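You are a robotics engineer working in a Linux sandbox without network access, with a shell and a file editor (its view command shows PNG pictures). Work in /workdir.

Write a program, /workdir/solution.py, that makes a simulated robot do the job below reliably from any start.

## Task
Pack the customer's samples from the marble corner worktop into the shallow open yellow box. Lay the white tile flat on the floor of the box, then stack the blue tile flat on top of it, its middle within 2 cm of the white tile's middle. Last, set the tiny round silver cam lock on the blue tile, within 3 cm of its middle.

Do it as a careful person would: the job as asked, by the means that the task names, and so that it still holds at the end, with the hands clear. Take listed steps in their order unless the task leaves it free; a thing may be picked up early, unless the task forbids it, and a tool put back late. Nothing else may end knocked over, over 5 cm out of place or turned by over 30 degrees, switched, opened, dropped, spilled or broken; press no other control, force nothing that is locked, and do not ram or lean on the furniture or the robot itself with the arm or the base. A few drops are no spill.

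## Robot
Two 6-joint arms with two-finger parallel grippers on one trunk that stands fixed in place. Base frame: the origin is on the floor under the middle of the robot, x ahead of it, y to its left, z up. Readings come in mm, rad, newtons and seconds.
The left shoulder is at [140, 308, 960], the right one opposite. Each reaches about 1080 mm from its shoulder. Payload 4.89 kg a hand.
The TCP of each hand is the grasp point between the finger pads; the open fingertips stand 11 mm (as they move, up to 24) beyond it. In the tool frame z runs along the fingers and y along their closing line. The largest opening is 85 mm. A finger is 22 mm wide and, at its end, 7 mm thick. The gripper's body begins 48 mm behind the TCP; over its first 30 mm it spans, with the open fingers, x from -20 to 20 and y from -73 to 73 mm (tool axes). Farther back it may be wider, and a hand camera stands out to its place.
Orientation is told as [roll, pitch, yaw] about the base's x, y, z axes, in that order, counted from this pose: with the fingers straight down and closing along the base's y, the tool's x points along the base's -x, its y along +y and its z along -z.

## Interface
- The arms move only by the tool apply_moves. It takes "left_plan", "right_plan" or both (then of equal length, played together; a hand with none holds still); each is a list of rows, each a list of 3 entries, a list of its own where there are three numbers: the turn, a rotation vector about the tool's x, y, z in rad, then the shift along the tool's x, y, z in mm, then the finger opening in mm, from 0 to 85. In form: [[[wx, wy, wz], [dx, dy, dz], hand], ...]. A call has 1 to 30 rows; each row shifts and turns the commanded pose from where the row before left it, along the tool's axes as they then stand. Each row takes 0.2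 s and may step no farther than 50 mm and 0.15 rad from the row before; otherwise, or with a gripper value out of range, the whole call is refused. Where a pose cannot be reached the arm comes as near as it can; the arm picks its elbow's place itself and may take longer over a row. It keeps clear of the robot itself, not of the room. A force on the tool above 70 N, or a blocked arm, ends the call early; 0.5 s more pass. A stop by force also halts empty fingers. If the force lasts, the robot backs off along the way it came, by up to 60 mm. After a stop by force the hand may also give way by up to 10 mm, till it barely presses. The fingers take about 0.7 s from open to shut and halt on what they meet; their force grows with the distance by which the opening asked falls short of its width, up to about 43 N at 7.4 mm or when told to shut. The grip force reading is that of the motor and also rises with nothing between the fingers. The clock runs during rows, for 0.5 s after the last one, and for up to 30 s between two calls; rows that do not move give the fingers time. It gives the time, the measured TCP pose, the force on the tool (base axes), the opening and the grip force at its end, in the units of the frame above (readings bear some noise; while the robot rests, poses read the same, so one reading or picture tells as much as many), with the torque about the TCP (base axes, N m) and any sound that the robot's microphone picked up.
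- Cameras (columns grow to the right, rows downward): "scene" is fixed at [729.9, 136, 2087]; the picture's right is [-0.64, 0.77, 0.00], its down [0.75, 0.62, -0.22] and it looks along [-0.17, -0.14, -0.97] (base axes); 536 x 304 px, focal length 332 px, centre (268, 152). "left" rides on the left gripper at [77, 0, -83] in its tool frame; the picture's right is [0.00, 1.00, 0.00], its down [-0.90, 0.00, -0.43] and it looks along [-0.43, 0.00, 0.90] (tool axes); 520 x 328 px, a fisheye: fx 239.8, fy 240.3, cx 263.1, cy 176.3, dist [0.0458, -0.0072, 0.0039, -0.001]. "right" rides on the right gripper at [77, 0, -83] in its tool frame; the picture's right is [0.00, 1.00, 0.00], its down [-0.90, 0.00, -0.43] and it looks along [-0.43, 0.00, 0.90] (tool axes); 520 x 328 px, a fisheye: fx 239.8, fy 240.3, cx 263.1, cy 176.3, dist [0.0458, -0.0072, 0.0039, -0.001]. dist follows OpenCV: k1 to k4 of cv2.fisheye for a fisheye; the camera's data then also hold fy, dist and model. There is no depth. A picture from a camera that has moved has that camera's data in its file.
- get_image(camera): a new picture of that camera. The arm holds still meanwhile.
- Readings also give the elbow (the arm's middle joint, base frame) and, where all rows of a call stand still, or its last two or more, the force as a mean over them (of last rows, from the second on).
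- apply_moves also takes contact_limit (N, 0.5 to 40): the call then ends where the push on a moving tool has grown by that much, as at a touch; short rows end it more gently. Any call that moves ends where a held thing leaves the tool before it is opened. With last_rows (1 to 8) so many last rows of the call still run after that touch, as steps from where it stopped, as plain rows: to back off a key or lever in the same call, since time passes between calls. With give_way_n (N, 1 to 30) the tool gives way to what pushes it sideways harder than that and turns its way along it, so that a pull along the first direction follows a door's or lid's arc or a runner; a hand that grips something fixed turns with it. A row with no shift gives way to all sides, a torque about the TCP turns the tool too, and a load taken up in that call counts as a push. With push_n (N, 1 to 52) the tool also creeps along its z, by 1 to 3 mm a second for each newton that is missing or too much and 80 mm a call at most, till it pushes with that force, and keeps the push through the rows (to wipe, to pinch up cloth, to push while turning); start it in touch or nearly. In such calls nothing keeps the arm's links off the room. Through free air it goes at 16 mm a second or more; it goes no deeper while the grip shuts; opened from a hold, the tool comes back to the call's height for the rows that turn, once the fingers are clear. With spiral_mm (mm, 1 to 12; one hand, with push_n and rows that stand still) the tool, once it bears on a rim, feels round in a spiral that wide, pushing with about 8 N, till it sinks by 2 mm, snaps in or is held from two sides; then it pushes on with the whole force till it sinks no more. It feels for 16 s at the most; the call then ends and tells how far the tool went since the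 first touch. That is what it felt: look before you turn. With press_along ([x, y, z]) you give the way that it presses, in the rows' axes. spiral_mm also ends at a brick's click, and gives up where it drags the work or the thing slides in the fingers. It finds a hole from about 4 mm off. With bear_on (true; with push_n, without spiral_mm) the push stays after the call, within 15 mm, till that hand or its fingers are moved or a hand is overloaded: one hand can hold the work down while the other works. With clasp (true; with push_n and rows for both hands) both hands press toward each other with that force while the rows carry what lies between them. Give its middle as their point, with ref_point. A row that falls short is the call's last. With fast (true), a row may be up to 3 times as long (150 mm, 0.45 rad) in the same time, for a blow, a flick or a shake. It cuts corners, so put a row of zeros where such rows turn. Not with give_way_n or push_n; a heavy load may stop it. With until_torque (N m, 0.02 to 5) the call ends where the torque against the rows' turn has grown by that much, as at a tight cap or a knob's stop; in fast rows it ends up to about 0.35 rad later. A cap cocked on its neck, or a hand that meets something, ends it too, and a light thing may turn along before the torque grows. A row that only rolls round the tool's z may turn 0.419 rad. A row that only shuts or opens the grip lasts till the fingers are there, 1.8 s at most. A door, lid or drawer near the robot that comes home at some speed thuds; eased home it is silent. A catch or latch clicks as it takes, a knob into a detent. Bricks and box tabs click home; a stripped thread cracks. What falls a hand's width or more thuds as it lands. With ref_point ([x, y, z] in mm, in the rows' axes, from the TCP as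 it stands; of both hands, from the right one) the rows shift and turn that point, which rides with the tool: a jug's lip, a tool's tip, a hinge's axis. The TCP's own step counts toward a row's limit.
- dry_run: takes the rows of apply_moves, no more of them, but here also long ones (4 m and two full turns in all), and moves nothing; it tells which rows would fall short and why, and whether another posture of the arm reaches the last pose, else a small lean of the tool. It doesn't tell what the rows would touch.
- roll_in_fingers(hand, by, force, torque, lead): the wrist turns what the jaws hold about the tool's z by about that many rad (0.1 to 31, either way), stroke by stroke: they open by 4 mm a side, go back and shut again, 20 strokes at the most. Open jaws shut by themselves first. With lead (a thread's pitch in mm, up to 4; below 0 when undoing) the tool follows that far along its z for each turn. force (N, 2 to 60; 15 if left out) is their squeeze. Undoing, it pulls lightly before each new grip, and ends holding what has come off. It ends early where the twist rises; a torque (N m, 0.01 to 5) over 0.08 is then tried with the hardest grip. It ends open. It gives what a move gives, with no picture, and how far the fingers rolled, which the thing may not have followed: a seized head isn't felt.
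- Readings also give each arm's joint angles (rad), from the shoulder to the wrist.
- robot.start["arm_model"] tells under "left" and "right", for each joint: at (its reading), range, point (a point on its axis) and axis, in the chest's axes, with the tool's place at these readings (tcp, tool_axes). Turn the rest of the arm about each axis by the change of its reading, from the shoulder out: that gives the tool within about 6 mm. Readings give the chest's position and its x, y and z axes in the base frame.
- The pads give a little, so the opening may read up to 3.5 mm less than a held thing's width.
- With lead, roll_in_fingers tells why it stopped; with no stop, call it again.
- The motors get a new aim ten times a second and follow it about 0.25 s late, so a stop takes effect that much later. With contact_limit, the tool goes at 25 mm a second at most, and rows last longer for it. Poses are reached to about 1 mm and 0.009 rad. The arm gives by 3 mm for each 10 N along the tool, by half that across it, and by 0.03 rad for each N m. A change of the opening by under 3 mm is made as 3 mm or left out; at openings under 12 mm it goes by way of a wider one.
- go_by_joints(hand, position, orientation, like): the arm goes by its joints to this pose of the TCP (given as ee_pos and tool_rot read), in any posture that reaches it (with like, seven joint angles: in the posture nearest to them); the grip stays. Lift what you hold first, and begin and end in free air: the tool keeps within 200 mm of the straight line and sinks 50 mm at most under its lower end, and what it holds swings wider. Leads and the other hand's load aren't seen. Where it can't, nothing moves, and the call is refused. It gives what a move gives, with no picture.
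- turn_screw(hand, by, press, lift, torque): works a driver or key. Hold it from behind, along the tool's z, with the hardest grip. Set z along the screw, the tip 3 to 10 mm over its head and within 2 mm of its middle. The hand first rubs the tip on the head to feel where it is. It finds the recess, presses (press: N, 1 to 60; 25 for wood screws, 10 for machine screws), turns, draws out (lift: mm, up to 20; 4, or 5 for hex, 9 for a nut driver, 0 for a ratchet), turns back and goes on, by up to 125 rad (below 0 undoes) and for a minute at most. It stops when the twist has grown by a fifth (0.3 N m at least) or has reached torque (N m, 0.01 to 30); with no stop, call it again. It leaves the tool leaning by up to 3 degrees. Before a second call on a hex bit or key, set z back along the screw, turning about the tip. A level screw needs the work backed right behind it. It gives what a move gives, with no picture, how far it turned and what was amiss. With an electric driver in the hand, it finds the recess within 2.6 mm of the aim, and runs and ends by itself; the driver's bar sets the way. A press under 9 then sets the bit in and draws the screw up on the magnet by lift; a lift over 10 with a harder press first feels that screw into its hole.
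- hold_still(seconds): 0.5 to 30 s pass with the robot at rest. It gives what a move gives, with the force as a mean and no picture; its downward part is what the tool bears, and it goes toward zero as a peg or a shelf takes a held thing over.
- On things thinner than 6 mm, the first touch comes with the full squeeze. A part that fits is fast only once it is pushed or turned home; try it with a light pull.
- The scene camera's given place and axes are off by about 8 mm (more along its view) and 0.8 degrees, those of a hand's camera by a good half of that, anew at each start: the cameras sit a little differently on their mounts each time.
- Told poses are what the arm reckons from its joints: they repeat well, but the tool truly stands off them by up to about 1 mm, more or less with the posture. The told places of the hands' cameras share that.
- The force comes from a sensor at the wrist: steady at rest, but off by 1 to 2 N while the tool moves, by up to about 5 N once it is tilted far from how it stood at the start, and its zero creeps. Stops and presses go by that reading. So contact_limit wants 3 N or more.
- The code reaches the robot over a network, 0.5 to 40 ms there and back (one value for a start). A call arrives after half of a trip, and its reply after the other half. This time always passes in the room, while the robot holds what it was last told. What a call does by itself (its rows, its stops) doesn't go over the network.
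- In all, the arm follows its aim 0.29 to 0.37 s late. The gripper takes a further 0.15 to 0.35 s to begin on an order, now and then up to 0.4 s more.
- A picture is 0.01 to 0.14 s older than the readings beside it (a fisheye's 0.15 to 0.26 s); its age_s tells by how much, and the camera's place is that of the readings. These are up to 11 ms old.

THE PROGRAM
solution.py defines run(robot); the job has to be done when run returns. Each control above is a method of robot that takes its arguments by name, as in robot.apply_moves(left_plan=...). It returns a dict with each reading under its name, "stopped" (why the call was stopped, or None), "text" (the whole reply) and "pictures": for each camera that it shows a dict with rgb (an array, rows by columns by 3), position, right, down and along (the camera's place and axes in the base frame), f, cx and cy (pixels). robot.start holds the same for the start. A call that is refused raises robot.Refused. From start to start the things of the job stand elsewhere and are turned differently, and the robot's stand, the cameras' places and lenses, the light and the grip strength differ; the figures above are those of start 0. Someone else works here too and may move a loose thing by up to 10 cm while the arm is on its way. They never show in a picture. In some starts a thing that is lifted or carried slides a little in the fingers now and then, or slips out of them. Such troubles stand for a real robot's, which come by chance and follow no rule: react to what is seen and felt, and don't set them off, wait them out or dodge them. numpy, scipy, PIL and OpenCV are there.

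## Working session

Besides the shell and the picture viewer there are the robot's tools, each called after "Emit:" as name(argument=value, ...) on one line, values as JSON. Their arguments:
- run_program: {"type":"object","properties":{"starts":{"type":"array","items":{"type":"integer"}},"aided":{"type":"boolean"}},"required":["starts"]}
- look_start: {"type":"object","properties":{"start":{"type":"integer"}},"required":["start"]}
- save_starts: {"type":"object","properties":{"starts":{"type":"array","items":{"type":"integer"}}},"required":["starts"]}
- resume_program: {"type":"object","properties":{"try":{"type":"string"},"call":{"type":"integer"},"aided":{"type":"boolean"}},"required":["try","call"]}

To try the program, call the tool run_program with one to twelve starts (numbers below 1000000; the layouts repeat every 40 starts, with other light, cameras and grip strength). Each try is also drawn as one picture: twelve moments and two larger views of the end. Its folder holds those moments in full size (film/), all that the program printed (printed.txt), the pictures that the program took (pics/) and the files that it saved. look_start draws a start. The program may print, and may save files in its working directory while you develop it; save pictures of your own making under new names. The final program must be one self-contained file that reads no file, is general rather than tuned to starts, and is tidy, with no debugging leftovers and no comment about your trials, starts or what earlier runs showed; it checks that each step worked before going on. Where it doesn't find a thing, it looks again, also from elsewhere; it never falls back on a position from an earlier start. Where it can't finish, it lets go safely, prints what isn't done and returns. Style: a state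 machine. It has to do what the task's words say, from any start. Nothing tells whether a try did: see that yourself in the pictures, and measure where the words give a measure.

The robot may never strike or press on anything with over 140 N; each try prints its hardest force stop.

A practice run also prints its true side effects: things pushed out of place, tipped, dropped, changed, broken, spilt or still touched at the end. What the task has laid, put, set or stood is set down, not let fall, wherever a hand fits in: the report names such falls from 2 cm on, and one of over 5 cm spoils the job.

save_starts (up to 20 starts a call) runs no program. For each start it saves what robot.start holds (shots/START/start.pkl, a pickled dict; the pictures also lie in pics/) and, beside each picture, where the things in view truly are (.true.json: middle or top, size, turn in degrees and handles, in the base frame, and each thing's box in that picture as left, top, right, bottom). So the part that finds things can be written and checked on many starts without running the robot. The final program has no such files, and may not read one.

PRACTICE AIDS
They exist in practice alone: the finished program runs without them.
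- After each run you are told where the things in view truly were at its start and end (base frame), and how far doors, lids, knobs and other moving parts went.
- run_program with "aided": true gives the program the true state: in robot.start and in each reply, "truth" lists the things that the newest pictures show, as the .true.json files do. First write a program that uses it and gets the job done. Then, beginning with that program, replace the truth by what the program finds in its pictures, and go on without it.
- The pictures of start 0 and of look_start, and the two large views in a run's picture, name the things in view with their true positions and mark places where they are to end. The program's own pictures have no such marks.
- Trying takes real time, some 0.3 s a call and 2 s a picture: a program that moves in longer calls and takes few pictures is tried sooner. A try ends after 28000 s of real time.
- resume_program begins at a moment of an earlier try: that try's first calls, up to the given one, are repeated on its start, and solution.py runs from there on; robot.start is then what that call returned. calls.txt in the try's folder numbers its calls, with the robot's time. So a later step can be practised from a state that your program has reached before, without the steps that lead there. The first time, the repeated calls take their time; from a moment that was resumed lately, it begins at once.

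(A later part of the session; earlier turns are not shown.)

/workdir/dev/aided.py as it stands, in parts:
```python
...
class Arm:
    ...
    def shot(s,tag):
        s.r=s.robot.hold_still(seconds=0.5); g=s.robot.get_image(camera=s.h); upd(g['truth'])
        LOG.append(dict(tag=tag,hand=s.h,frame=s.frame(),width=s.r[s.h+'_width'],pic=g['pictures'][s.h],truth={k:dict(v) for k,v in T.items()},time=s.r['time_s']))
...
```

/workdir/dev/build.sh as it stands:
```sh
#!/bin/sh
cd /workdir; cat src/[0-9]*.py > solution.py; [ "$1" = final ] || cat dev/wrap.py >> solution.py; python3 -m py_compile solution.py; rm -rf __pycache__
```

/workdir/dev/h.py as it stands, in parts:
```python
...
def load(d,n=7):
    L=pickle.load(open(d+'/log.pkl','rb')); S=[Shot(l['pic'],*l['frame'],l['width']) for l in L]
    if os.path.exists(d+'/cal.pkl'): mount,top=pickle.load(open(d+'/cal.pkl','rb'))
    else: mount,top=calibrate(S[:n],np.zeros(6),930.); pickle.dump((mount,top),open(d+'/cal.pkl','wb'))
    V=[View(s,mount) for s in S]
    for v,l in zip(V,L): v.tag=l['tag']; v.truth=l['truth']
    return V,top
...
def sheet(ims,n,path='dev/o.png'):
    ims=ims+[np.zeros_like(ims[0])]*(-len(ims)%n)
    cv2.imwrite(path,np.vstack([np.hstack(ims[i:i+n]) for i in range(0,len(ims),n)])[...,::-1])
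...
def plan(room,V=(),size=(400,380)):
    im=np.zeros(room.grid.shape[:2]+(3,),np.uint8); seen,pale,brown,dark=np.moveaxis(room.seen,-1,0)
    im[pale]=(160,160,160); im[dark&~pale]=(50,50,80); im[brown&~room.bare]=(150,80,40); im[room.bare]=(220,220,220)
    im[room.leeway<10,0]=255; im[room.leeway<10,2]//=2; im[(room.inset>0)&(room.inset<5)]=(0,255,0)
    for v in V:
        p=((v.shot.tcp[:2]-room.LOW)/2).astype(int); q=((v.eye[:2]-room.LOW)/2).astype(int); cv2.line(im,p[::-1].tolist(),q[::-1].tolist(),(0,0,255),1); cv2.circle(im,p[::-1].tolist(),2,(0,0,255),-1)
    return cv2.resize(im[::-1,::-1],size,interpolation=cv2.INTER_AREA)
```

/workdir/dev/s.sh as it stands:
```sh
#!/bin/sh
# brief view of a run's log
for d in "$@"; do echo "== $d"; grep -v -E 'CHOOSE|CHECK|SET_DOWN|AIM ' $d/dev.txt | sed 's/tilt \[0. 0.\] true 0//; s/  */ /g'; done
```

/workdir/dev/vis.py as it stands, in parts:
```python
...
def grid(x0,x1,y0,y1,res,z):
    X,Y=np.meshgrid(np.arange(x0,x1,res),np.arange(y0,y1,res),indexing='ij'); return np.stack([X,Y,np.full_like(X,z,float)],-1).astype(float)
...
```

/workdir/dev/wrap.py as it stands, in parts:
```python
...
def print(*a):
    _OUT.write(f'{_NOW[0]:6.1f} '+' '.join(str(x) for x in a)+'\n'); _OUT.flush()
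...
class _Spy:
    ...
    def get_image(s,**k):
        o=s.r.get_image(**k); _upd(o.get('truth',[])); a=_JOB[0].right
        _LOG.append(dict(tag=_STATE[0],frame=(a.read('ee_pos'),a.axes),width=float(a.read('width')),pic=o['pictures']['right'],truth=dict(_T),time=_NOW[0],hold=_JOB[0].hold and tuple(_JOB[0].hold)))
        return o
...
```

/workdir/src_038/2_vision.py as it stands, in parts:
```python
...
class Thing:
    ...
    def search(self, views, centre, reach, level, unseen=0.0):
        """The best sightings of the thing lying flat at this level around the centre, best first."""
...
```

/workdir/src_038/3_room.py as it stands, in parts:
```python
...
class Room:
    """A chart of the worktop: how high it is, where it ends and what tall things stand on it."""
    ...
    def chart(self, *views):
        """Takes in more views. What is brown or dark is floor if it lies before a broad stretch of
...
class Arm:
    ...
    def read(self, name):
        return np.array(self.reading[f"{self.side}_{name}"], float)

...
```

```bash
cd /workdir && cat > dev/lay.py <<'E'
import json,glob,numpy as np
for s in range(30):
    T={}
    for c in('scene','right','left'):
        f=f'shots/{s}/pics/000_{c}.true.json'
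        try: d=json.load(open(f))
        except Exception: continue
        d=d if isinstance(d,list) else d.get('things',d)
        for t in d:
            if 'centre' in t: T[(t['name'],tuple(t['centre']))]=t
    print(s,' | '.join(f"{n[:9]} {c[0]:.0f},{c[1]:.0f} {t.get('yaw',0):.0f}" for (n,c),t in sorted(T.items()) if n in('wall tile','kit tray','cam lock','faucet carton','left base top drawer') or 'sink' in n))
E
python dev/lay.py
python - <<'E'
import cv2,numpy as np
d='/workdir/runs/039_start29/pics/'
ims=[cv2.imread(d+f'{n:03d}_right.png') for n in(63,67,78,82,87,99)]
cv2.imwrite('/workdir/dev/o.png',np.vstack([np.hstack(ims[:3]),np.hstack(ims[3:])]))
E
```

```text
0 cam lock 788,-474 30 | kit tray 591,-308 62 | wall tile 794,-235 -90 | wall tile 895,3 66
1 cam lock 668,-296 169 | kit tray 509,-397 -141 | left base 548,-343 0 | wall tile 659,-152 -90 | wall tile 820,72 -90
2 cam lock 865,-260 135 | kit tray 665,-436 137 | wall tile 930,65 130 | wall tile 1001,-116 -90
3 cam lock 639,-465 17 | kit tray 448,-218 119 | wall tile 750,-74 -90 | wall tile 925,47 63
4 cam lock 753,-263 131 | kit tray 622,-274 74 | wall tile 834,-156 -90 | wall tile 858,22 -165
5 cam lock 683,-459 -153 | kit tray 529,-309 57 | left base 498,-343 0 | wall tile 750,-206 -90 | wall tile 1025,45 62
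6 cam lock 586,-345 157 | wall tile 764,-230 -90 | wall tile 987,49 75
7 cam lock 677,-431 37 | kit tray 477,-210 132 | left base 498,-343 0 | wall tile 752,53 67 | wall tile 755,-292 -90
8 cam lock 667,-456 -10 | kit tray 698,-280 147 | wall tile 849,-77 -90 | wall tile 947,44 -105
9 cam lock 772,-219 -38 | kit tray 742,-361 -27 | wall tile 839,-159 -90 | wall tile 839,84 -20
10 cam lock 819,-418 107 | kit tray 624,-338 -52 | left base 598,-343 0 | wall tile 894,66 -75 | wall tile 904,-158 -90
11 cam lock 599,-183 33 | kit tray 691,-342 -166 | wall tile 786,-154 -90 | wall tile 940,76 -96
12 wall tile 851,97 -4 | wall tile 934,-56 -90
13 cam lock 697,-244 -163 | kit tray 639,-343 179 | left base 598,-343 0 | wall tile 785,-161 -90 | wall tile 844,52 171
14 cam lock 800,-209 -105 | kit tray 561,-418 127 | wall tile 833,43 159 | wall tile 862,-118 -90
15 cam lock 511,-443 -130 | kit tray 650,-376 -78 | wall tile 630,-151 -90 | wall tile 949,27 -138
16 cam lock 668,-390 -14 | kit tray 546,-226 159 | left base 598,-343 0 | wall tile 802,-159 -90 | wall tile 905,48 108
17 cam lock 807,-158 171 | kit tray 645,-412 115 | left base 598,-343 0 | wall tile 909,67 -114 | wall tile 953,-183 -90
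18 cam lock 665,-459 -112 | kit tray 475,-219 172 | left base 498,-343 0 | wall tile 717,-276 -90 | wall tile 964,36 -82
19 cam lock 768,-422 84 | kit tray 708,-257 -153 | left base 598,-343 0 | wall tile 861,-15 -90 | wall tile 1034,38 175
20 cam lock 727,-381 -160 | kit tray 551,-406 -31 | wall tile 834,-153 -90 | wall tile 842,257 163
21 cam lock 713,-388 32 | kit tray 553,-367 -82 | wall tile 766,8 38 | wall tile 914,-154 -90
22 cam lock 811,-270 180 | kit tray 530,-446 -96 | wall tile 762,-29 -90 | wall tile 1015,12 -129
23 cam lock 657,-398 153 | kit tray 453,-306 63 | wall tile 843,-45 -90 | wall tile 1029,3 74
24 cam lock 759,-467 -127 | kit tray 504,-344 -115 | wall tile 782,-168 -90 | wall tile 888,47 165
25 cam lock 720,-428 -37 | kit tray 640,-233 -21 | left base 647,-344 0 | wall tile 904,233 -173 | wall tile 906,-79 -90
26 cam lock 583,-438 -62 | kit tray 542,-219 -13 | left base 548,-343 0 | wall tile 770,-190 -90 | wall tile 876,68 95
27 cam lock 551,-332 143 | kit tray 580,-190 -90 | wall tile 792,-212 -90 | wall tile 839,140 26
28 cam lock 647,-295 -37 | kit tray 475,-316 -107 | wall tile 836,-109 -90 | wall tile 1044,87 98
29 cam lock 661,-237 -61 | kit tray 568,-393 -98 | left base 548,-343 0 | wall tile 720,-167 -90 | wall tile 951,21 134
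```

View /workdir/dev/o.png

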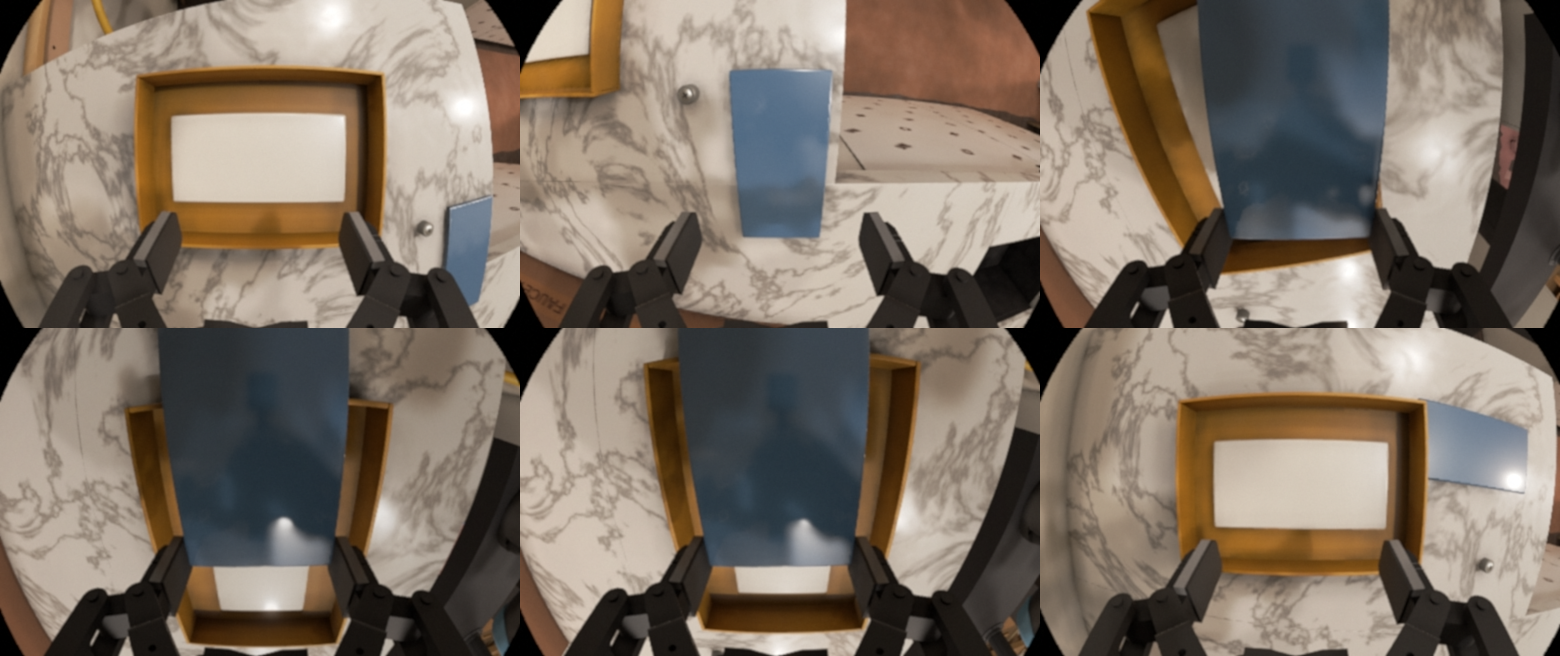

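```bash
cd /workdir && dev/build.sh && python - <<'E'
import cv2,numpy as np
ims=[cv2.imread(f'/workdir/shots/{n}/pics/000_scene.png') for n in(20,25,27)]
d='/workdir/runs/039_start25/pics/'
import glob
fs=sorted(glob.glob(d+'*_right.png'));print([f[-13:-10] for f in fs])
b=[cv2.resize(cv2.imread(f),(536,304)) for f in fs[11:17]]
cv2.imwrite('/workdir/dev/o.png',np.vstack([np.hstack(ims),np.hstack(b[:3]),np.hstack(b[3:])]))
E
```

```text
['000', '007', '011', '014', '018', '021', '025', '028', '032', '035', '039', '044', '048', '061', '064', '068', '081', '084', '088']
```

View /workdir/dev/o.png

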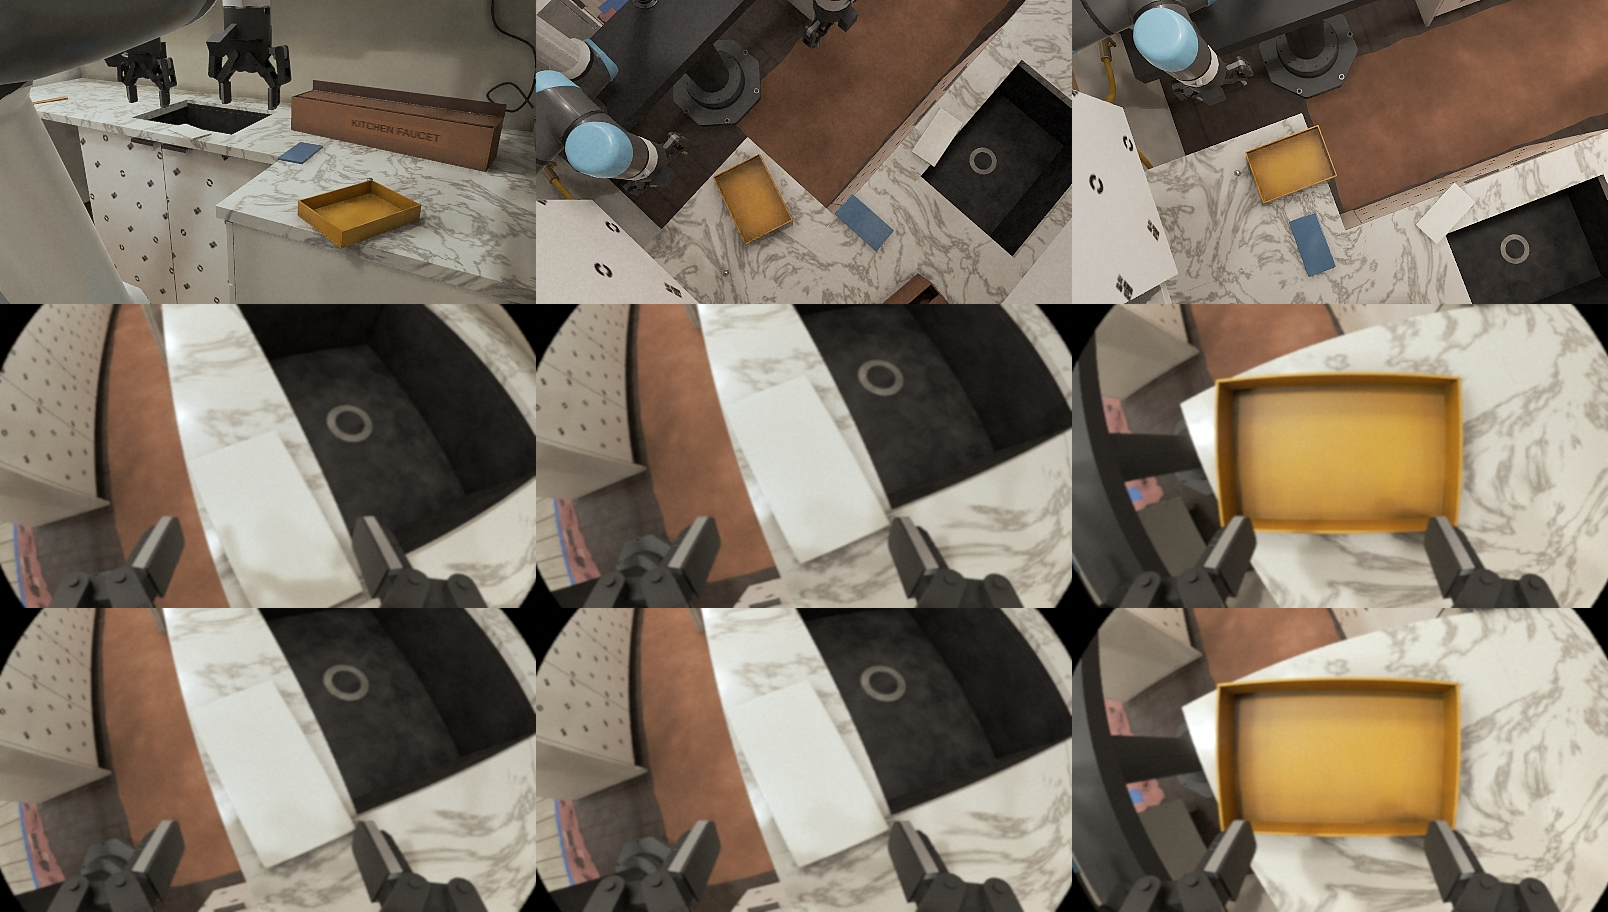

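Emit:
run_program(starts=[20,25,29,27,22], aided=true)

```text
start 20: the program ran to its end; ended at 204 s after 128 calls; force stops 0; side effects: none; picture: runs/041_start20/film.png
truly, at the start (base frame, mm): wall tile middle [842.0, 257.0, 934.0], turned 163.0 degrees; kit tray top [551.0, -406.0, 934.0], turned -31.0 degrees; wall tile middle [834.0, -153.0, 934.0], turned -90.0 degrees; cam lock middle [727.0, -381.0, 936.0], turned -160.0 degrees; kit tray middle [551.0, -406.0, 947.0], turned -31.0 degrees
truly, at the end (base frame, mm): wall tile middle [842.0, 257.0, 934.0], turned 163.0 degrees; kit tray top [551.0, -406.0, 934.0], turned -31.0 degrees; wall tile middle [834.0, -153.0, 934.0], turned -90.0 degrees; cam lock middle [727.0, -381.0, 936.0], turned -160.0 degrees; kit tray middle [551.0, -406.0, 947.0], turned -31.0 degrees; left base top drawer middle [597.0, -344.0, 787.0], slid to 0.0 (shut 0.0, open 380.0)
truly, parts that move: left base top drawer slides from 0 (shut) to 380 (open) mm: 0 at the start, 0 to 0 on the way, 0 at the end
The white tile wasn't found. / The white tile wasn't found. / The white tile wasn't found. / The white tile wasn't found. / Not packed as asked: white tile, blue tile, cam lock. | cpu 29 MB 331 pushes 0 surveys 4 end 428.0

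start 25: the program ran to its end; ended at 67 s after 39 calls; force stops 0; side effects: none; picture: runs/041_start25/film.png
truly, at the start (base frame, mm): wall tile middle [904.0, 233.0, 934.0], turned -173.0 degrees; kit tray top [640.0, -233.0, 934.0], turned -21.0 degrees; wall tile middle [906.0, -79.0, 934.0], turned -90.0 degrees; cam lock middle [720.0, -428.0, 936.0], turned -37.0 degrees; kit tray middle [640.0, -233.0, 947.0], turned -21.0 degrees; left base top drawer middle [647.0, -344.0, 787.0], slid to 0.0 (shut 0.0, open 380.0)
truly, at the end (base frame, mm): wall tile middle [904.0, 233.0, 934.0], turned -173.0 degrees; kit tray top [640.0, -233.0, 934.0], turned -21.0 degrees; wall tile middle [906.0, -79.0, 934.0], turned -90.0 degrees; cam lock middle [720.0, -428.0, 936.0], turned -37.0 degrees; kit tray middle [640.0, -233.0, 947.0], turned -21.0 degrees; left base top drawer middle [647.0, -344.0, 787.0], slid to 0.0 (shut 0.0, open 380.0)
truly, parts that move: left base top drawer slides from 0 (shut) to 380 (open) mm: 0 at the start, 0 to 0 on the way, 0 at the end
Not packed as asked: white tile, blue tile, cam lock. | cpu 13 MB 309 pushes 1 surveys 1 end 512.0

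start 29: the program ran to its end; ended at 197 s after 117 calls; force stops 0; side effects: none; picture: runs/041_start29/film.png
truly, at the start (base frame, mm): wall tile middle [951.0, 21.0, 934.0], turned 134.0 degrees; kit tray top [568.0, -393.0, 934.0], turned -98.0 degrees; wall tile middle [720.0, -167.0, 934.0], turned -90.0 degrees; cam lock middle [661.0, -237.0, 936.0], turned -61.0 degrees; kit tray middle [568.0, -393.0, 947.0], turned -98.0 degrees; left base top drawer middle [548.0, -343.0, 787.0], slid to 0.0 (shut 0.0, open 380.0)
truly, at the end (base frame, mm): wall tile middle [571.0, -393.0, 938.0], turned 172.0 degrees; kit tray top [568.0, -393.0, 934.0], turned -98.0 degrees; wall tile middle [572.0, -390.0, 946.0], turned -8.0 degrees; cam lock middle [573.0, -389.0, 956.0], turned -67.0 degrees; kit tray middle [568.0, -393.0, 947.0], turned -98.0 degrees; left base top drawer middle [548.0, -343.0, 787.0], slid to 0.0 (shut 0.0, open 380.0); faucet carton middle [992.0, -433.0, 1005.0], turned 171.0 degrees
truly, parts that move: left base top drawer slides from 0 (shut) to 380 (open) mm: 0 at the start, 0 to 0 on the way, 0 at the end
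   SHORT right [873.4 -81.3 970.    3.    0.6] [-0.9  / Both tiles and the cam lock are packed. | cpu 24 MB 314 pushes 1 surveys 1 end 412.0

start 27: the program ran to its end; ended at 231 s after 131 calls; force stops 0; side effects: none; picture: runs/041_start27/film.png
truly, at the start (base frame, mm): wall tile middle [839.0, 140.0, 934.0], turned 26.0 degrees; kit tray top [580.0, -190.0, 934.0], turned -90.0 degrees; wall tile middle [792.0, -212.0, 934.0], turned -90.0 degrees; cam lock middle [551.0, -332.0, 936.0], turned 143.0 degrees; kit tray middle [580.0, -190.0, 947.0], turned -90.0 degrees
truly, at the end (base frame, mm): wall tile middle [580.0, -192.0, 938.0], turned 0.0 degrees; kit tray top [580.0, -190.0, 934.0], turned -90.0 degrees; wall tile middle [579.0, -193.0, 946.0], turned -1.0 degrees; cam lock middle [580.0, -193.0, 956.0], turned 138.0 degrees; kit tray middle [580.0, -190.0, 947.0], turned -90.0 degrees; left base top drawer middle [597.0, -344.0, 787.0], slid to 0.0 (shut 0.0, open 380.0)
truly, parts that move: left base top drawer slides from 0 (shut) to 380 (open) mm: 0 at the start, 0 to 0 on the way, 0 at the end; left base middle drawer slides from 0 (shut) to 380 (open) mm: 0 at the start, 0 to 0 on the way, 0 at the end
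   SHORT left [898.4   7.8 969.5   2.3   0.3] [-0.1 - /    SHORT left [844.2  23.1 975.1   2.3   0. ] [-0.3 - / Both tiles and the cam lock are packed. | cpu 25 MB 313 pushes 2 surveys 1 end 462.0

start 22: the program ran to its end; ended at 318 s after 179 calls; force stops 0; side effects: none; picture: runs/041_start22/film.png
truly, at the start (base frame, mm): wall tile middle [1015.0, 12.0, 934.0], turned -129.0 degrees; kit tray top [530.0, -446.0, 934.0], turned -96.0 degrees; wall tile middle [762.0, -29.0, 934.0], turned -90.0 degrees; cam lock middle [811.0, -270.0, 936.0], turned 180.0 degrees; kit tray middle [530.0, -446.0, 947.0], turned -96.0 degrees
truly, at the end (base frame, mm): wall tile middle [531.0, -449.0, 938.0], turned 173.0 degrees; kit tray top [530.0, -446.0, 934.0], turned -96.0 degrees; wall tile middle [531.0, -449.0, 946.0], turned -7.0 degrees; cam lock middle [530.0, -448.0, 956.0], turned 173.0 degrees; kit tray middle [530.0, -446.0, 947.0], turned -96.0 degrees; left base top drawer middle [498.0, -343.0, 787.0], slid to 0.0 (shut 0.0, open 380.0)
truly, parts that move: left base top drawer slides from 0 (shut) to 380 (open) mm: 0 at the start, 0 to 0 on the way, 0 at the end
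The white tile slipped out of the fingers. / The white tile slipped out of the fingers. / Both tiles and the cam lock are packed. | cpu 32 MB 314 pushes 1 surveys 1 end 362.0
```

```bash
cd /workdir && dev/s.sh runs/041_start25 runs/041_start27 | cut -c1-210; dev/s.sh runs/041_start29 | sed -n 1,45p | cut -c1-210; python - <<'E'
import pickle,numpy as np
s=pickle.load(open('/workdir/shots/25/start.pkl','rb'))
print(s['arm_model']['right']); 
for k in s: 
    if 'joint' in k: print(k,s[k])
E
```

```text
== runs/041_start25
 0.0 PREPARE 
 5.6 SURVEY 
 39.6 find box v9 n10 0.86 [ 641.1 -234.1 932.3] err [ 1.4 -0.6 2.8] -0.2 
 39.6 find white tile v9 n10 0.29 [903.9 234.8 932.3] err [-1.8 0.1 2.3] -0.4 
 39.6 find blue tile v9 n10 0.63 [906.9 -80.5 932.3] err [ 0.9 -1.5 2.3] 0.1 
 39.6 find cam lock v9 n10 0.68 [ 720.6 -428.4 932.3] err [ 0.1 -0.7 2.3] 0.0 
 39.6 LOCATE WHITE 
 60.4 find white tile v10 n1 0.64 [905.3 232.2 932.3] err [0.9 1.2 2.3] -1.1 
 60.4 PUSH WHITE 
 60.4 GRASP WHITE 
 60.4 FINISH WHITE 
 66.8 Not packed as asked: white tile, blue tile, cam lock.
== runs/041_start27
 0.0 PREPARE 
 4.6 SURVEY 
 39.7 find box v9 n10 0.87 [ 579.6 -191.7 931. ] err [ 1.7 -0.4 1.5] -0.2 
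 39.7 find white tile v9 n10 0.49 [838.3 138.6 931. ] err [-0.9 1.2 1. ] -0.1 
 39.7 find blue tile v9 n10 0.53 [ 791.5 -213.2 931. ] err [-0.5 -1.2 1. ] -0.1 
 39.7 find cam lock v9 n10 0.44 [ 551. -332.4 931. ] err [0.3 0.2 1. ] 0.0 
 39.7 LOCATE WHITE 
 52.0 find white tile v10 n1 0.75 [838. 138.2 931. ] err [-1.2 1.7 1. ] 0.3 
 52.0 PUSH WHITE 
 52.0 push left [-65. -27.] -86.0 (85, True) tilt 20.0 cost now 22.1 expect [854.3 63.6 104.3]
 61.5 key left_mean force [0.26, 0.26, -0.03] [410.3, -420.1, 1044.6] [ 0. -0.1 0.1]
 61.5 key right_mean force [0.67, 0.38, 0.03] [410.3, -420.1, 1044.6] [ 0. -0.1 0.1]
 68.5 feel True F 0.4 5.5 above end; pose [892.6 90.7 963.5] [133.4 20.1]
 72.3 SHORT left [898.4 7.8 969.5 2.3 0.3] [-0.1 -2.7 -6.1 0. -0. ]
 81.4 truth white [839.0, 140.0, 934.0] -> [846.0, 60.0, 934.0] 24.0 tilt 0
 81.4 find box v11 n1 0.61 [ 579.8 -190.9 931. ] err [ 0.9 -0.2 1.5] -0.1 
 86.0 find white tile v12 n1 0.57 [846.5 57.8 931. ] err [-2.2 0.4 1. ] 0.1 
 86.0 LOCATE WHITE 
 89.8 find white tile v13 n1 0.67 [846.2 58.7 931. ] err [-1.3 0.3 1. ] 0.0 
 89.8 PUSH WHITE 
 89.8 push left [ 45. -15.] -88.0 (85, True) tilt 0.0 cost now 18.5 expect [849.4 -26.2 115.2]
 104.0 feel True F 1.7 5.6 above end; pose [841.4 106.3 961.3] [133.2 0. ]
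 108.7 SHORT left [844.2 23.1 975.1 2.3 0. ] [-0.3 -3.1 -5.6 0. 0. ]
 117.0 truth white [846.0, 60.0, 934.0] -> [848.0, -22.0, 934.0] 24.0 tilt 0
 117.0 find box v14 n1 0.61 [ 579.7 -191.2 931. ] err [ 1.2 -0.3 1.5] 0.1 
 121.1 find white tile v15 n1 0.62 [847.7 -22. 931. ] err [0.1 0.2 1. ] 0.5 
 126.0 find blue tile v16 n1 0.83 [ 791.1 -213.4 931. ] err [-0.9 -1.4 1. ] 0.2 
 126.0 LOCATE WHITE 
 130.1 find white tile v17 n1 0.61 [847.3 -21.5 931. ] err [0.8 0.5 1. ] 0.2 
 130.1 GRASP WHITE 
 134.5 feel True F 0.2 2.7 above end; pose [847.8 -21.2 940.8] [-65.9 0.1]
 137.2 CARRY WHITE 
 148.5 feel True F -1.3 6.6 above end; pose [ 580.1 -191.1 949. ] [-90.2 -0.4]
 161.4 truth white [580.0, -193.0, 983.0] -> [580.0, -192.0, 938.0] 0.0 tilt 0
 161.4 find box v19 n1 0.61 [ 580.3 -191.8 931. ] err [1.8 0.3 1.5] -0.0 
 161.4 find white tile v19 n1 0.70 [ 579.4 -192.6 935. ] err [-0.6 0.6 1. ] -0.3 
 161.4 LOCATE BLUE 
 169.1 find blue tile v20 n1 0.84 [ 791.1 -213.5 931. ] err [-0.9 -1.5 1. ] 0.3 
 169.1 GRASP BLUE 
 173.7 feel True F 0.9 2.5 above end; pose [ 790.6 -212.9 940.6] [0.1 0. ]
 175.8 CARRY BLUE 
 188.6 feel True F -1.5 6.5 above end; pose [ 579. -192.6 957.3] [89.6 0.6]
 195.6 truth blue [579.0, -191.0, 982.0] -> [579.0, -193.0, 946.0] -1.0 tilt 0
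 195.6 find box v22 n1 0.63 [ 579.9 -190.3 931. ] err [ 0.3 -0.1 1.5] 0.6 
 195.6 find blue tile v22 n1 0.67 [ 579.1 -193.1 943. ] err [-0.1 -0.1 1. ] 0.2 
 195.6 LOCATE CAM 
 199.0 find cam lock v23 n1 0.41 [ 550.8 -332.3 931. ] err [ 0.3 -0. 1. ] 0.0 
 201.8 inspect v24 True 0.95 0.44 up True 180.0 err [1.2 0.2 1. ] 0.0 
 201.8 GRASP CAM 
 207.5 feel True F 0.1 2.9 above end; pose [ 550.7 -332.5 952.9] [-0.2 -0.1]
 209.8 CARRY CAM 
 220.1 feel True F 0.2 6.4 above end; pose [ 580. -192.8 974.7] [0.8 0.2]
 225.4 truth lock [581.0, -193.0, 980.0] -> [580.0, -193.0, 956.0] 138.0 tilt 0
 225.4 find box v26 n1 0.63 [ 579.5 -191. 931. ] err [ 1. -0.5 1.5] 0.1 
 225.4 find blue tile v26 n1 0.67 [ 578.8 -193.6 943. ] err [-0.6 0.2 1. ] 0.2 
 225.4 find cam lock v26 n1 0.85 [ 579.5 -193.4 951. ] err [ 0.6 -0.1 1. ] 0.0 
 228.6 inspect v27 True 0.96 0.51 up True 180.0 err [0.3 0.2 1. ] 0.0 
 228.6 FINISH CAM 
 230.8 Both tiles and the cam lock are packed.
== runs/041_start29
 0.0 PREPARE 
 3.6 SURVEY 
 38.2 find box v9 n10 0.93 [ 569.1 -392. 931.8] err [-1.2 0.9 2.3] -0.1 
 38.2 find white tile v9 n10 0.43 [951. 23.1 931.8] err [-1.4 -1.5 1.8] -0.5 
 38.2 find blue tile v9 n10 0.61 [ 720.2 -165.8 931.8] err [0.2 1.2 1.8] -0.1 
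 38.2 find cam lock v9 n10 0.66 [ 661.5 -235.3 931.8] err [1.3 1.3 1.8] 0.0 
 38.2 LOCATE WHITE 
 53.6 truth white [951.0, 21.0, 934.0] -> [984.0, -44.0, 934.0] 134.0 tilt 0
 53.6 find white tile v10 n1 0.50 [983.2 -41.2 931.8] err [-1.4 -2.5 1.8] -0.4 
 60.4 find white tile v11 n2 0.67 [983.5 -41.7 931.8] err [-1.2 -2. 1.8] -0.2 
 60.4 PUSH WHITE 
 60.4 push right [-45. -15.] 179.0 (85, True) tilt 35.0 cost now 21.5 expect [907.2 -45.6 31.2]
 64.6 key left_mean force [-0.77, -0.41, -0.07] [935.9, -35.8, 1013.9] [ 0. 30.1 173.6]
 64.6 key right_mean force [-0.96, -0.09, -0.03] [935.9, -35.8, 1013.9] [ 0. 30.1 173.6]
 67.8 feel True F 1.4 5.9 above end; pose [956.7 -82.5 964.4] [175.7 35.2]
 71.5 SHORT right [873.4 -81.3 970. 3. 0.6] [-0.9 0. -5.9 0. -0. ]
 83.8 truth white [984.0, -44.0, 934.0] -> [905.0, -44.0, 934.0] 130.0 tilt 0
 83.8 find box v12 n1 0.76 [ 569.3 -391.8 931.8] err [-1.3 1.1 2.3] -0.2 
 91.5 find white tile v13 n1 0.65 [904.3 -42.3 931.8] err [-0.6 -1.7 1.8] 0.6 
 94.6 find blue tile v14 n1 0.86 [ 719.9 -165.4 931.8] err [-0.1 1.6 1.8] 0.2 
 94.6 LOCATE WHITE 
 98.9 find white tile v15 n1 0.66 [904.2 -42.4 931.8] err [-0.4 -1.8 1.8] 0.3 
 98.9 GRASP WHITE 
 104.0 feel True F 0.6 2.3 above end; pose [902.4 -44.3 942.9] [40.4 -9.8]
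 106.1 CARRY WHITE 
 119.3 feel True F -1.4 5.8 above end; pose [ 569.7 -394.5 951.5] [81.7 -9.9]
 126.2 truth white [571.0, -393.0, 984.0] -> [571.0, -393.0, 938.0] 172.0 tilt 0
 126.2 find box v17 n1 0.62 [ 568.5 -391.1 931.8] err [-2. 0.2 2.3] -0.3 
 126.2 find white tile v17 n1 0.64 [ 570.9 -390.5 935.8] err [-2.4 -0.4 1.8] -0.0 
 126.2 LOCATE BLUE 
 129.8 find blue tile v18 n1 0.85 [ 719.5 -165.6 931.8] err [-0.5 1.4 1.8] 0.2 
 129.8 GRASP BLUE 
 134.2 feel True F 1.2 2.1 above end; pose [ 719.8 -165.9 941. ] [0.2 0. ]
 136.4 CARRY BLUE 
 148.5 feel True F 0.6 5.5 above end; pose [ 572.2 -389.8 957.1] [82. -0.2]
 160.3 truth blue [571.0, -390.0, 985.0] -> [572.0, -390.0, 946.0] -8.0 tilt 0
 160.3 find box v20 n1 0.76 [ 569.2 -391.8 931.8] err [-1.4 1.1 2.3] -0.2 
 160.3 find blue tile v20 n1 0.71 [ 573.8 -387.9 943.8] err [ 2.3 -1.5 1.8] -0.6 
 160.3 LOCATE CAM 
 167.7 find cam lock v21 n1 0.73 [ 661.5 -235. 931.8] err [1.4 1.6 1.8] 0.0 
 170.1 inspect v22 True 0.91 0.46 up True 180.0 err [2.5 1.9 1.8] 0.0 
 170.1 GRASP CAM 
 175.0 feel True F 0.4 2.6 above end; pose [ 662.1 -234.5 953.4] [-0.1 0.1]
 177.2 CARRY CAM 
{'at': [0.00489, -0.15376, 0.0, 1.58546, 1.43309, 1.57149, 0.00593], 'range': [[-2.96706, 2.96706], [-1.65806, 1.95477], [0.0, 0.0], [0.03491, 2.86234], [-1.15192, 4.76475], [-2.96706, 2.96706], [-3.05433, 3.05433]], 'point': [[60.0, -420.0, 0.0], [59.3, -282.0, 0.0], [59.3, -282.0, 0.0], [-5.1, -413.3, 420.0], [383.1, -411.4, 474.4], [382.4, -284.4, 474.4], [482.6, -284.0, 374.5]], 'axis': [[0.0, 0.0, 1.0], [-0.0048, 1.0, 0.0], [0.0, 0.0, 0.0], [-0.0048, 1.0, 0.0], [0.0048, -1.0, 0.0], [-1.0, -0.0048, -0.0014], [0.0014, -0.0007, -1.0]], 'slides': [False, False, False, False, False, False, False], 'tcp': [482.8, -284.1, 232.5], 'tool_axes': [[-1.0, 0.0012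, -0.0014], [0.0012, 1.0, -0.0007], [0.0014, -0.0007, -1.0]]}
left_joint angles [0.227, 0.063, 0.0, 1.389, 1.452, 1.571, 0.227]
right_joint angles [0.005, -0.154, 0.0, 1.585, 1.433, 1.571, 0.005]
```

```bash
cd /workdir && cat > solution.py <<'E'
import numpy as np
def run(robot):
    o=robot.get_image(camera='right')
    print(robot.start['time_s'],robot.start['right_ee_pos'],np.degrees(robot.start['right_tool_rot']),robot.start['right_width'])
    for t in o.get('truth',[]):
        if 'centre' in t and t['name'] in('wall tile','kit tray'): print(t['name'],t['centre'],t['yaw'],t['tilt'])
E
grep -h "held \[" runs/03[0-8]*/dev.txt runs/041*/dev.txt | python -c "
import sys,re,numpy as np
A=[]
for l in sys.stdin:
    m=re.search(r'err \[([^\]]*)\].*true (\S+)',l)
    if m: A.append([*map(float,m.group(1).split()),float(m.group(2))])
A=np.array(A);print(len(A));a=np.abs(A)
for i in range(4): print(i,np.percentile(a[:,i],[50,90,95,99,100]))
print(A[np.argsort(-a[:,0])[:12]])
print(A[np.argsort(-a[:,3])[:12]])
"
```

```text
245
0 [0.8   2.3   3.18  4.156 5.   ]
1 [0.3   0.9   1.2   1.712 2.1  ]
2 [0.9   4.36  4.8   6.816 8.2  ]
3 [ 0.  2.  3.  6. 17.]
[[-5.   0.7  4.   1. ]
 [-4.4  0.5  2.1  0. ]
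 [-4.2 -0.4  1.6  3. ]
 [-4.1  0.5  0.6  0. ]
 [-4.   0.9  0.3  0. ]
 [-3.9  0.   4.7  3. ]
 [-3.8  0.5  4.4  3. ]
 [-3.7 -0.1  2.9  2. ]
 [ 3.4  0.8  0.9  0. ]
 [ 3.3 -0.3  8.2  2. ]
 [-3.3  0.3  0.5  0. ]
 [-3.2  0.8 -0.1  0. ]]
[[ 2.3  0.3 -6.  17. ]
 [-0.1 -0.2  7.3  6. ]
 [ 0.5  0.2  5.1  6. ]
 [-1.3 -0.6  3.9  6. ]
 [ 0.5  0.2  5.   5. ]
 [-1.3  0.3  4.3  4. ]
 [ 0.   0.6  4.8  4. ]
 [ 1.4 -0.2  5.2  4. ]
 [ 2.   0.5  5.3  4. ]
 [-1.4  0.1  5.1  4. ]
 [-0.2  0.1  6.2  4. ]
 [-3.8  0.5  4.4  3. ]]
```

Emit:
resume_program(try="runs/039_start29", call=55, aided=true)

```text
start 29: the program ran to its end; ended at 87 s after 1 calls; force stops 0; side effects: none; picture: runs/042_start29/film.png
truly, at the start (base frame, mm): wall tile middle [951.0, 21.0, 934.0], turned 134.0 degrees; kit tray top [568.0, -393.0, 934.0], turned -98.0 degrees; wall tile middle [720.0, -167.0, 934.0], turned -90.0 degrees; cam lock middle [661.0, -237.0, 936.0], turned -61.0 degrees; kit tray middle [568.0, -393.0, 947.0], turned -98.0 degrees; left base top drawer middle [548.0, -343.0, 787.0], slid to 0.0 (shut 0.0, open 380.0)
truly, at the end (base frame, mm): wall tile middle [568.0, -395.0, 938.0], turned 172.0 degrees; kit tray top [568.0, -393.0, 934.0], turned -98.0 degrees; wall tile middle [720.0, -167.0, 934.0], turned -90.0 degrees; cam lock middle [661.0, -237.0, 936.0], turned -61.0 degrees; kit tray middle [568.0, -393.0, 947.0], turned -98.0 degrees; left base top drawer middle [548.0, -343.0, 787.0], slid to 0.0 (shut 0.0, open 380.0); faucet carton middle [992.0, -433.0, 1005.0], turned 171.0 degrees
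truly, parts that move: left base top drawer slides from 0 (shut) to 380 (open) mm: 0 at the start, 0 to 0 on the way, 0 at the end
87.2 [719.7, -166.4, 1027.1] [0.2864789 0.        0.2864789] 85.2
wall tile [568.0, -395.0, 938.0] 172.0 0
wall tile [720.0, -167.0, 934.0] -90.0 0
kit tray [568.0, -393.0, 947.0] -98.0 0
```

Emit:
resume_program(try="runs/039_start29", call=60, aided=true)

```text
start 29: the program ran to its end; ended at 94 s after 1 calls; force stops 0; side effects: tile blue is still touched; picture: runs/043_start29/film.png
truly, at the start (base frame, mm): wall tile middle [951.0, 21.0, 934.0], turned 134.0 degrees; kit tray top [568.0, -393.0, 934.0], turned -98.0 degrees; wall tile middle [720.0, -167.0, 934.0], turned -90.0 degrees; cam lock middle [661.0, -237.0, 936.0], turned -61.0 degrees; kit tray middle [568.0, -393.0, 947.0], turned -98.0 degrees; left base top drawer middle [548.0, -343.0, 787.0], slid to 0.0 (shut 0.0, open 380.0)
truly, at the end (base frame, mm): wall tile middle [568.0, -395.0, 938.0], turned 172.0 degrees; kit tray top [568.0, -393.0, 934.0], turned -98.0 degrees; wall tile middle [651.0, -167.0, 934.0], turned -89.0 degrees; cam lock middle [661.0, -237.0, 936.0], turned -61.0 degrees; kit tray middle [568.0, -393.0, 947.0], turned -98.0 degrees; left base top drawer middle [548.0, -343.0, 787.0], slid to 0.0 (shut 0.0, open 380.0); faucet carton middle [992.0, -433.0, 1005.0], turned 171.0 degrees
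truly, parts that move: left base top drawer slides from 0 (shut) to 380 (open) mm: 0 at the start, 0 to 0 on the way, 0 at the end
93.7 [719.7, -165.7, 945.9] [-0.17188734 -0.11459156 -0.11459156] 75.2
wall tile [568.0, -395.0, 938.0] 172.0 0
wall tile [651.0, -167.0, 934.0] -89.0 0
kit tray [568.0, -393.0, 947.0] -98.0 0
```

Emit:
resume_program(try="runs/039_start29", call=62, aided=true)

```text
start 29: the program ran to its end; ended at 103 s after 1 calls; force stops 0; side effects: kit tray was pushed out of place; tile blue is still touched; picture: runs/044_start29/film.png
truly, at the start (base frame, mm): wall tile middle [951.0, 21.0, 934.0], turned 134.0 degrees; kit tray top [568.0, -393.0, 934.0], turned -98.0 degrees; wall tile middle [720.0, -167.0, 934.0], turned -90.0 degrees; cam lock middle [661.0, -237.0, 936.0], turned -61.0 degrees; kit tray middle [568.0, -393.0, 947.0], turned -98.0 degrees; left base top drawer middle [548.0, -343.0, 787.0], slid to 0.0 (shut 0.0, open 380.0)
truly, at the end (base frame, mm): wall tile middle [597.0, -445.0, 938.0], turned -175.0 degrees; kit tray top [597.0, -444.0, 934.0], turned -85.0 degrees; wall tile middle [561.0, -462.0, 983.0], turned -7.0 degrees; cam lock middle [661.0, -237.0, 936.0], turned -61.0 degrees; kit tray middle [597.0, -444.0, 947.0], turned -85.0 degrees; left base top drawer middle [548.0, -343.0, 787.0], slid to 0.0 (shut 0.0, open 380.0); faucet carton middle [992.0, -433.0, 1005.0], turned 171.0 degrees
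truly, parts that move: left base top drawer slides from 0 (shut) to 380 (open) mm: 0 at the start, 0 to 0 on the way, 0 at the end
102.8 [569.8, -393.1, 994.7] [ 0.         -0.11459156 81.58919003] 75.2
wall tile [597.0, -445.0, 938.0] -175.0 0
wall tile [561.0, -462.0, 983.0] -7.0 0
kit tray [597.0, -444.0, 947.0] -85.0 0
```

```bash
cd /workdir && for k in box white blue lock; do echo $k; grep -H "truth $k" runs/0[23]*/dev.txt runs/041*/dev.txt | python -c "
import sys,re,numpy as np
n=0
for l in sys.stdin:
    a,b=[np.array(eval(x)) for x in re.findall(r'\[[^\]]*\]',l)[:2]]
    d=np.linalg.norm(a-b)
    if abs(a[2]-b[2])<1 and 25<d<105:
        n+=1
        if '$k'=='box': print(l.strip()[:150])
print(n)
"; done; ls -d runs/0[23]*/dev.txt | wc -l; grep -c MOVED runs/0[23]*/dev.txt | grep -v ':0'
cat > dev/t1.py <<'E'
exec(open('/workdir/dev/h.py').read())
ims=[]
for d in('runs/041_start20','runs/041_start25','runs/041_start27'):
    V,top=load(d); r=Room(top); r.chart(*V[:10]); ims.append(plan(r,V[:10],(520,494)))
sheet(ims,3)
E
python dev/t1.py
```

```text
box
runs/025_start18/dev.txt: 316.0    truth box [475.0, -219.0, 947.0] -> [475.0, -178.0, 947.0] 178.0 tilt 0
1
white
77
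blue
28
lock
16
120
runs/027_start46/dev.txt:1
runs/032_start94/dev.txt:1
runs/032_start97/dev.txt:1
```

View /workdir/dev/o.png

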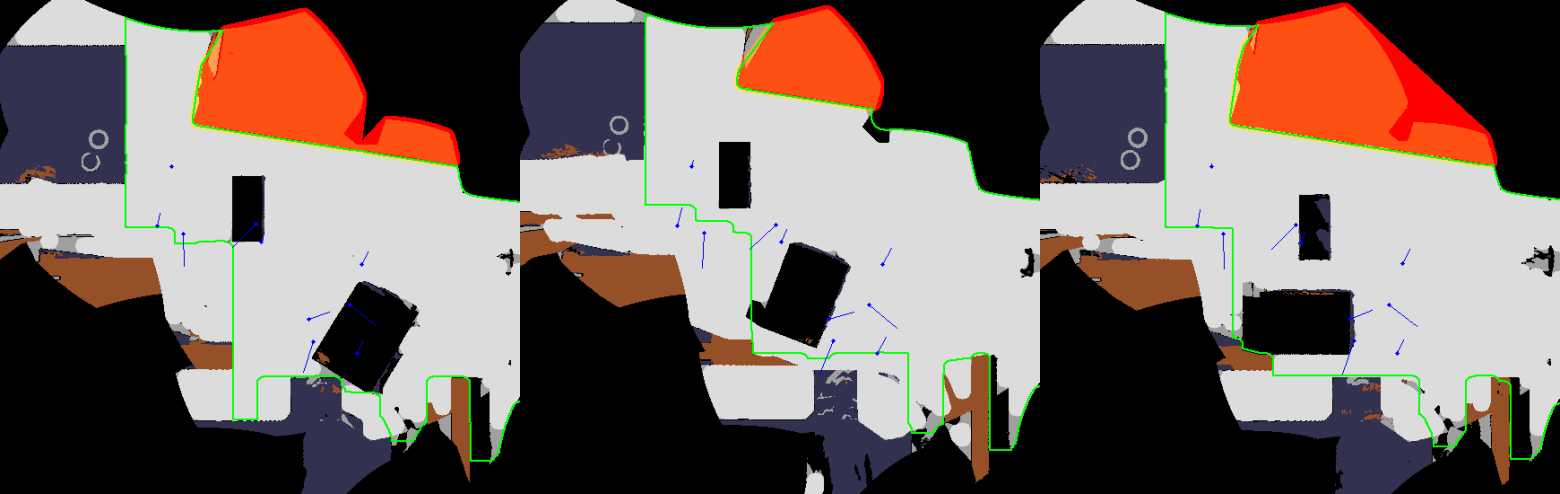

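```bash
cd /workdir && cat > dev/t1.py <<'E'
exec(open('/workdir/dev/h.py').read())
ims=[]
for d in('runs/041_start20','runs/041_start25','runs/041_start27'):
    V,top=load(d); r=Room(top); r.chart(*V[:10])
    seen,pale,brown,dark=np.moveaxis(r.seen,-1,0)
    im=np.zeros(r.grid.shape[:2]+(3,),np.uint8); im[seen]=(0,90,0); im[pale]=200; im[dark]=(50,50,120); im[brown]=(150,80,40)
    for v in V[:10]:
        q=((v.eye[:2]-r.LOW)/2).astype(int); cv2.circle(im,q[::-1].tolist(),3,(255,0,0),-1)
    im[::50,::4]=(255,255,0); im[::4,30::50]=(255,255,0)
    ims.append(cv2.resize(im[200:450,280:][::-1,::-1],(520,433)))
    print([v.eye.round().tolist() for v in V[:10]])
    ims+= [cv2.resize(V[i].shot.picture['rgb'],(520,433)) for i in(8,9)]
sheet(ims,3)
E
python dev/t1.py
```

```text
[[470.0, -276.0, 1141.0], [748.0, -120.0, 1140.0], [707.0, -11.0, 1141.0], [575.0, -438.0, 1140.0], [605.0, -336.0, 1153.0], [539.0, -410.0, 1152.0], [738.0, -421.0, 1152.0], [779.0, -189.0, 1149.0], [825.0, 44.0, 1152.0], [930.0, 17.0, 1138.0]]
[[467.0, -270.0, 1134.0], [745.0, -112.0, 1134.0], [702.0, -7.0, 1135.0], [569.0, -440.0, 1132.0], [606.0, -345.0, 1148.0], [549.0, -416.0, 1149.0], [747.0, -428.0, 1149.0], [790.0, -194.0, 1146.0], [837.0, 39.0, 1149.0], [942.0, 14.0, 1138.0]]
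[[467.0, -276.0, 1139.0], [744.0, -117.0, 1139.0], [702.0, -11.0, 1140.0], [572.0, -442.0, 1138.0], [608.0, -341.0, 1152.0], [544.0, -412.0, 1152.0], [745.0, -424.0, 1152.0], [784.0, -190.0, 1150.0], [833.0, 43.0, 1152.0], [936.0, 17.0, 1141.0]]
```

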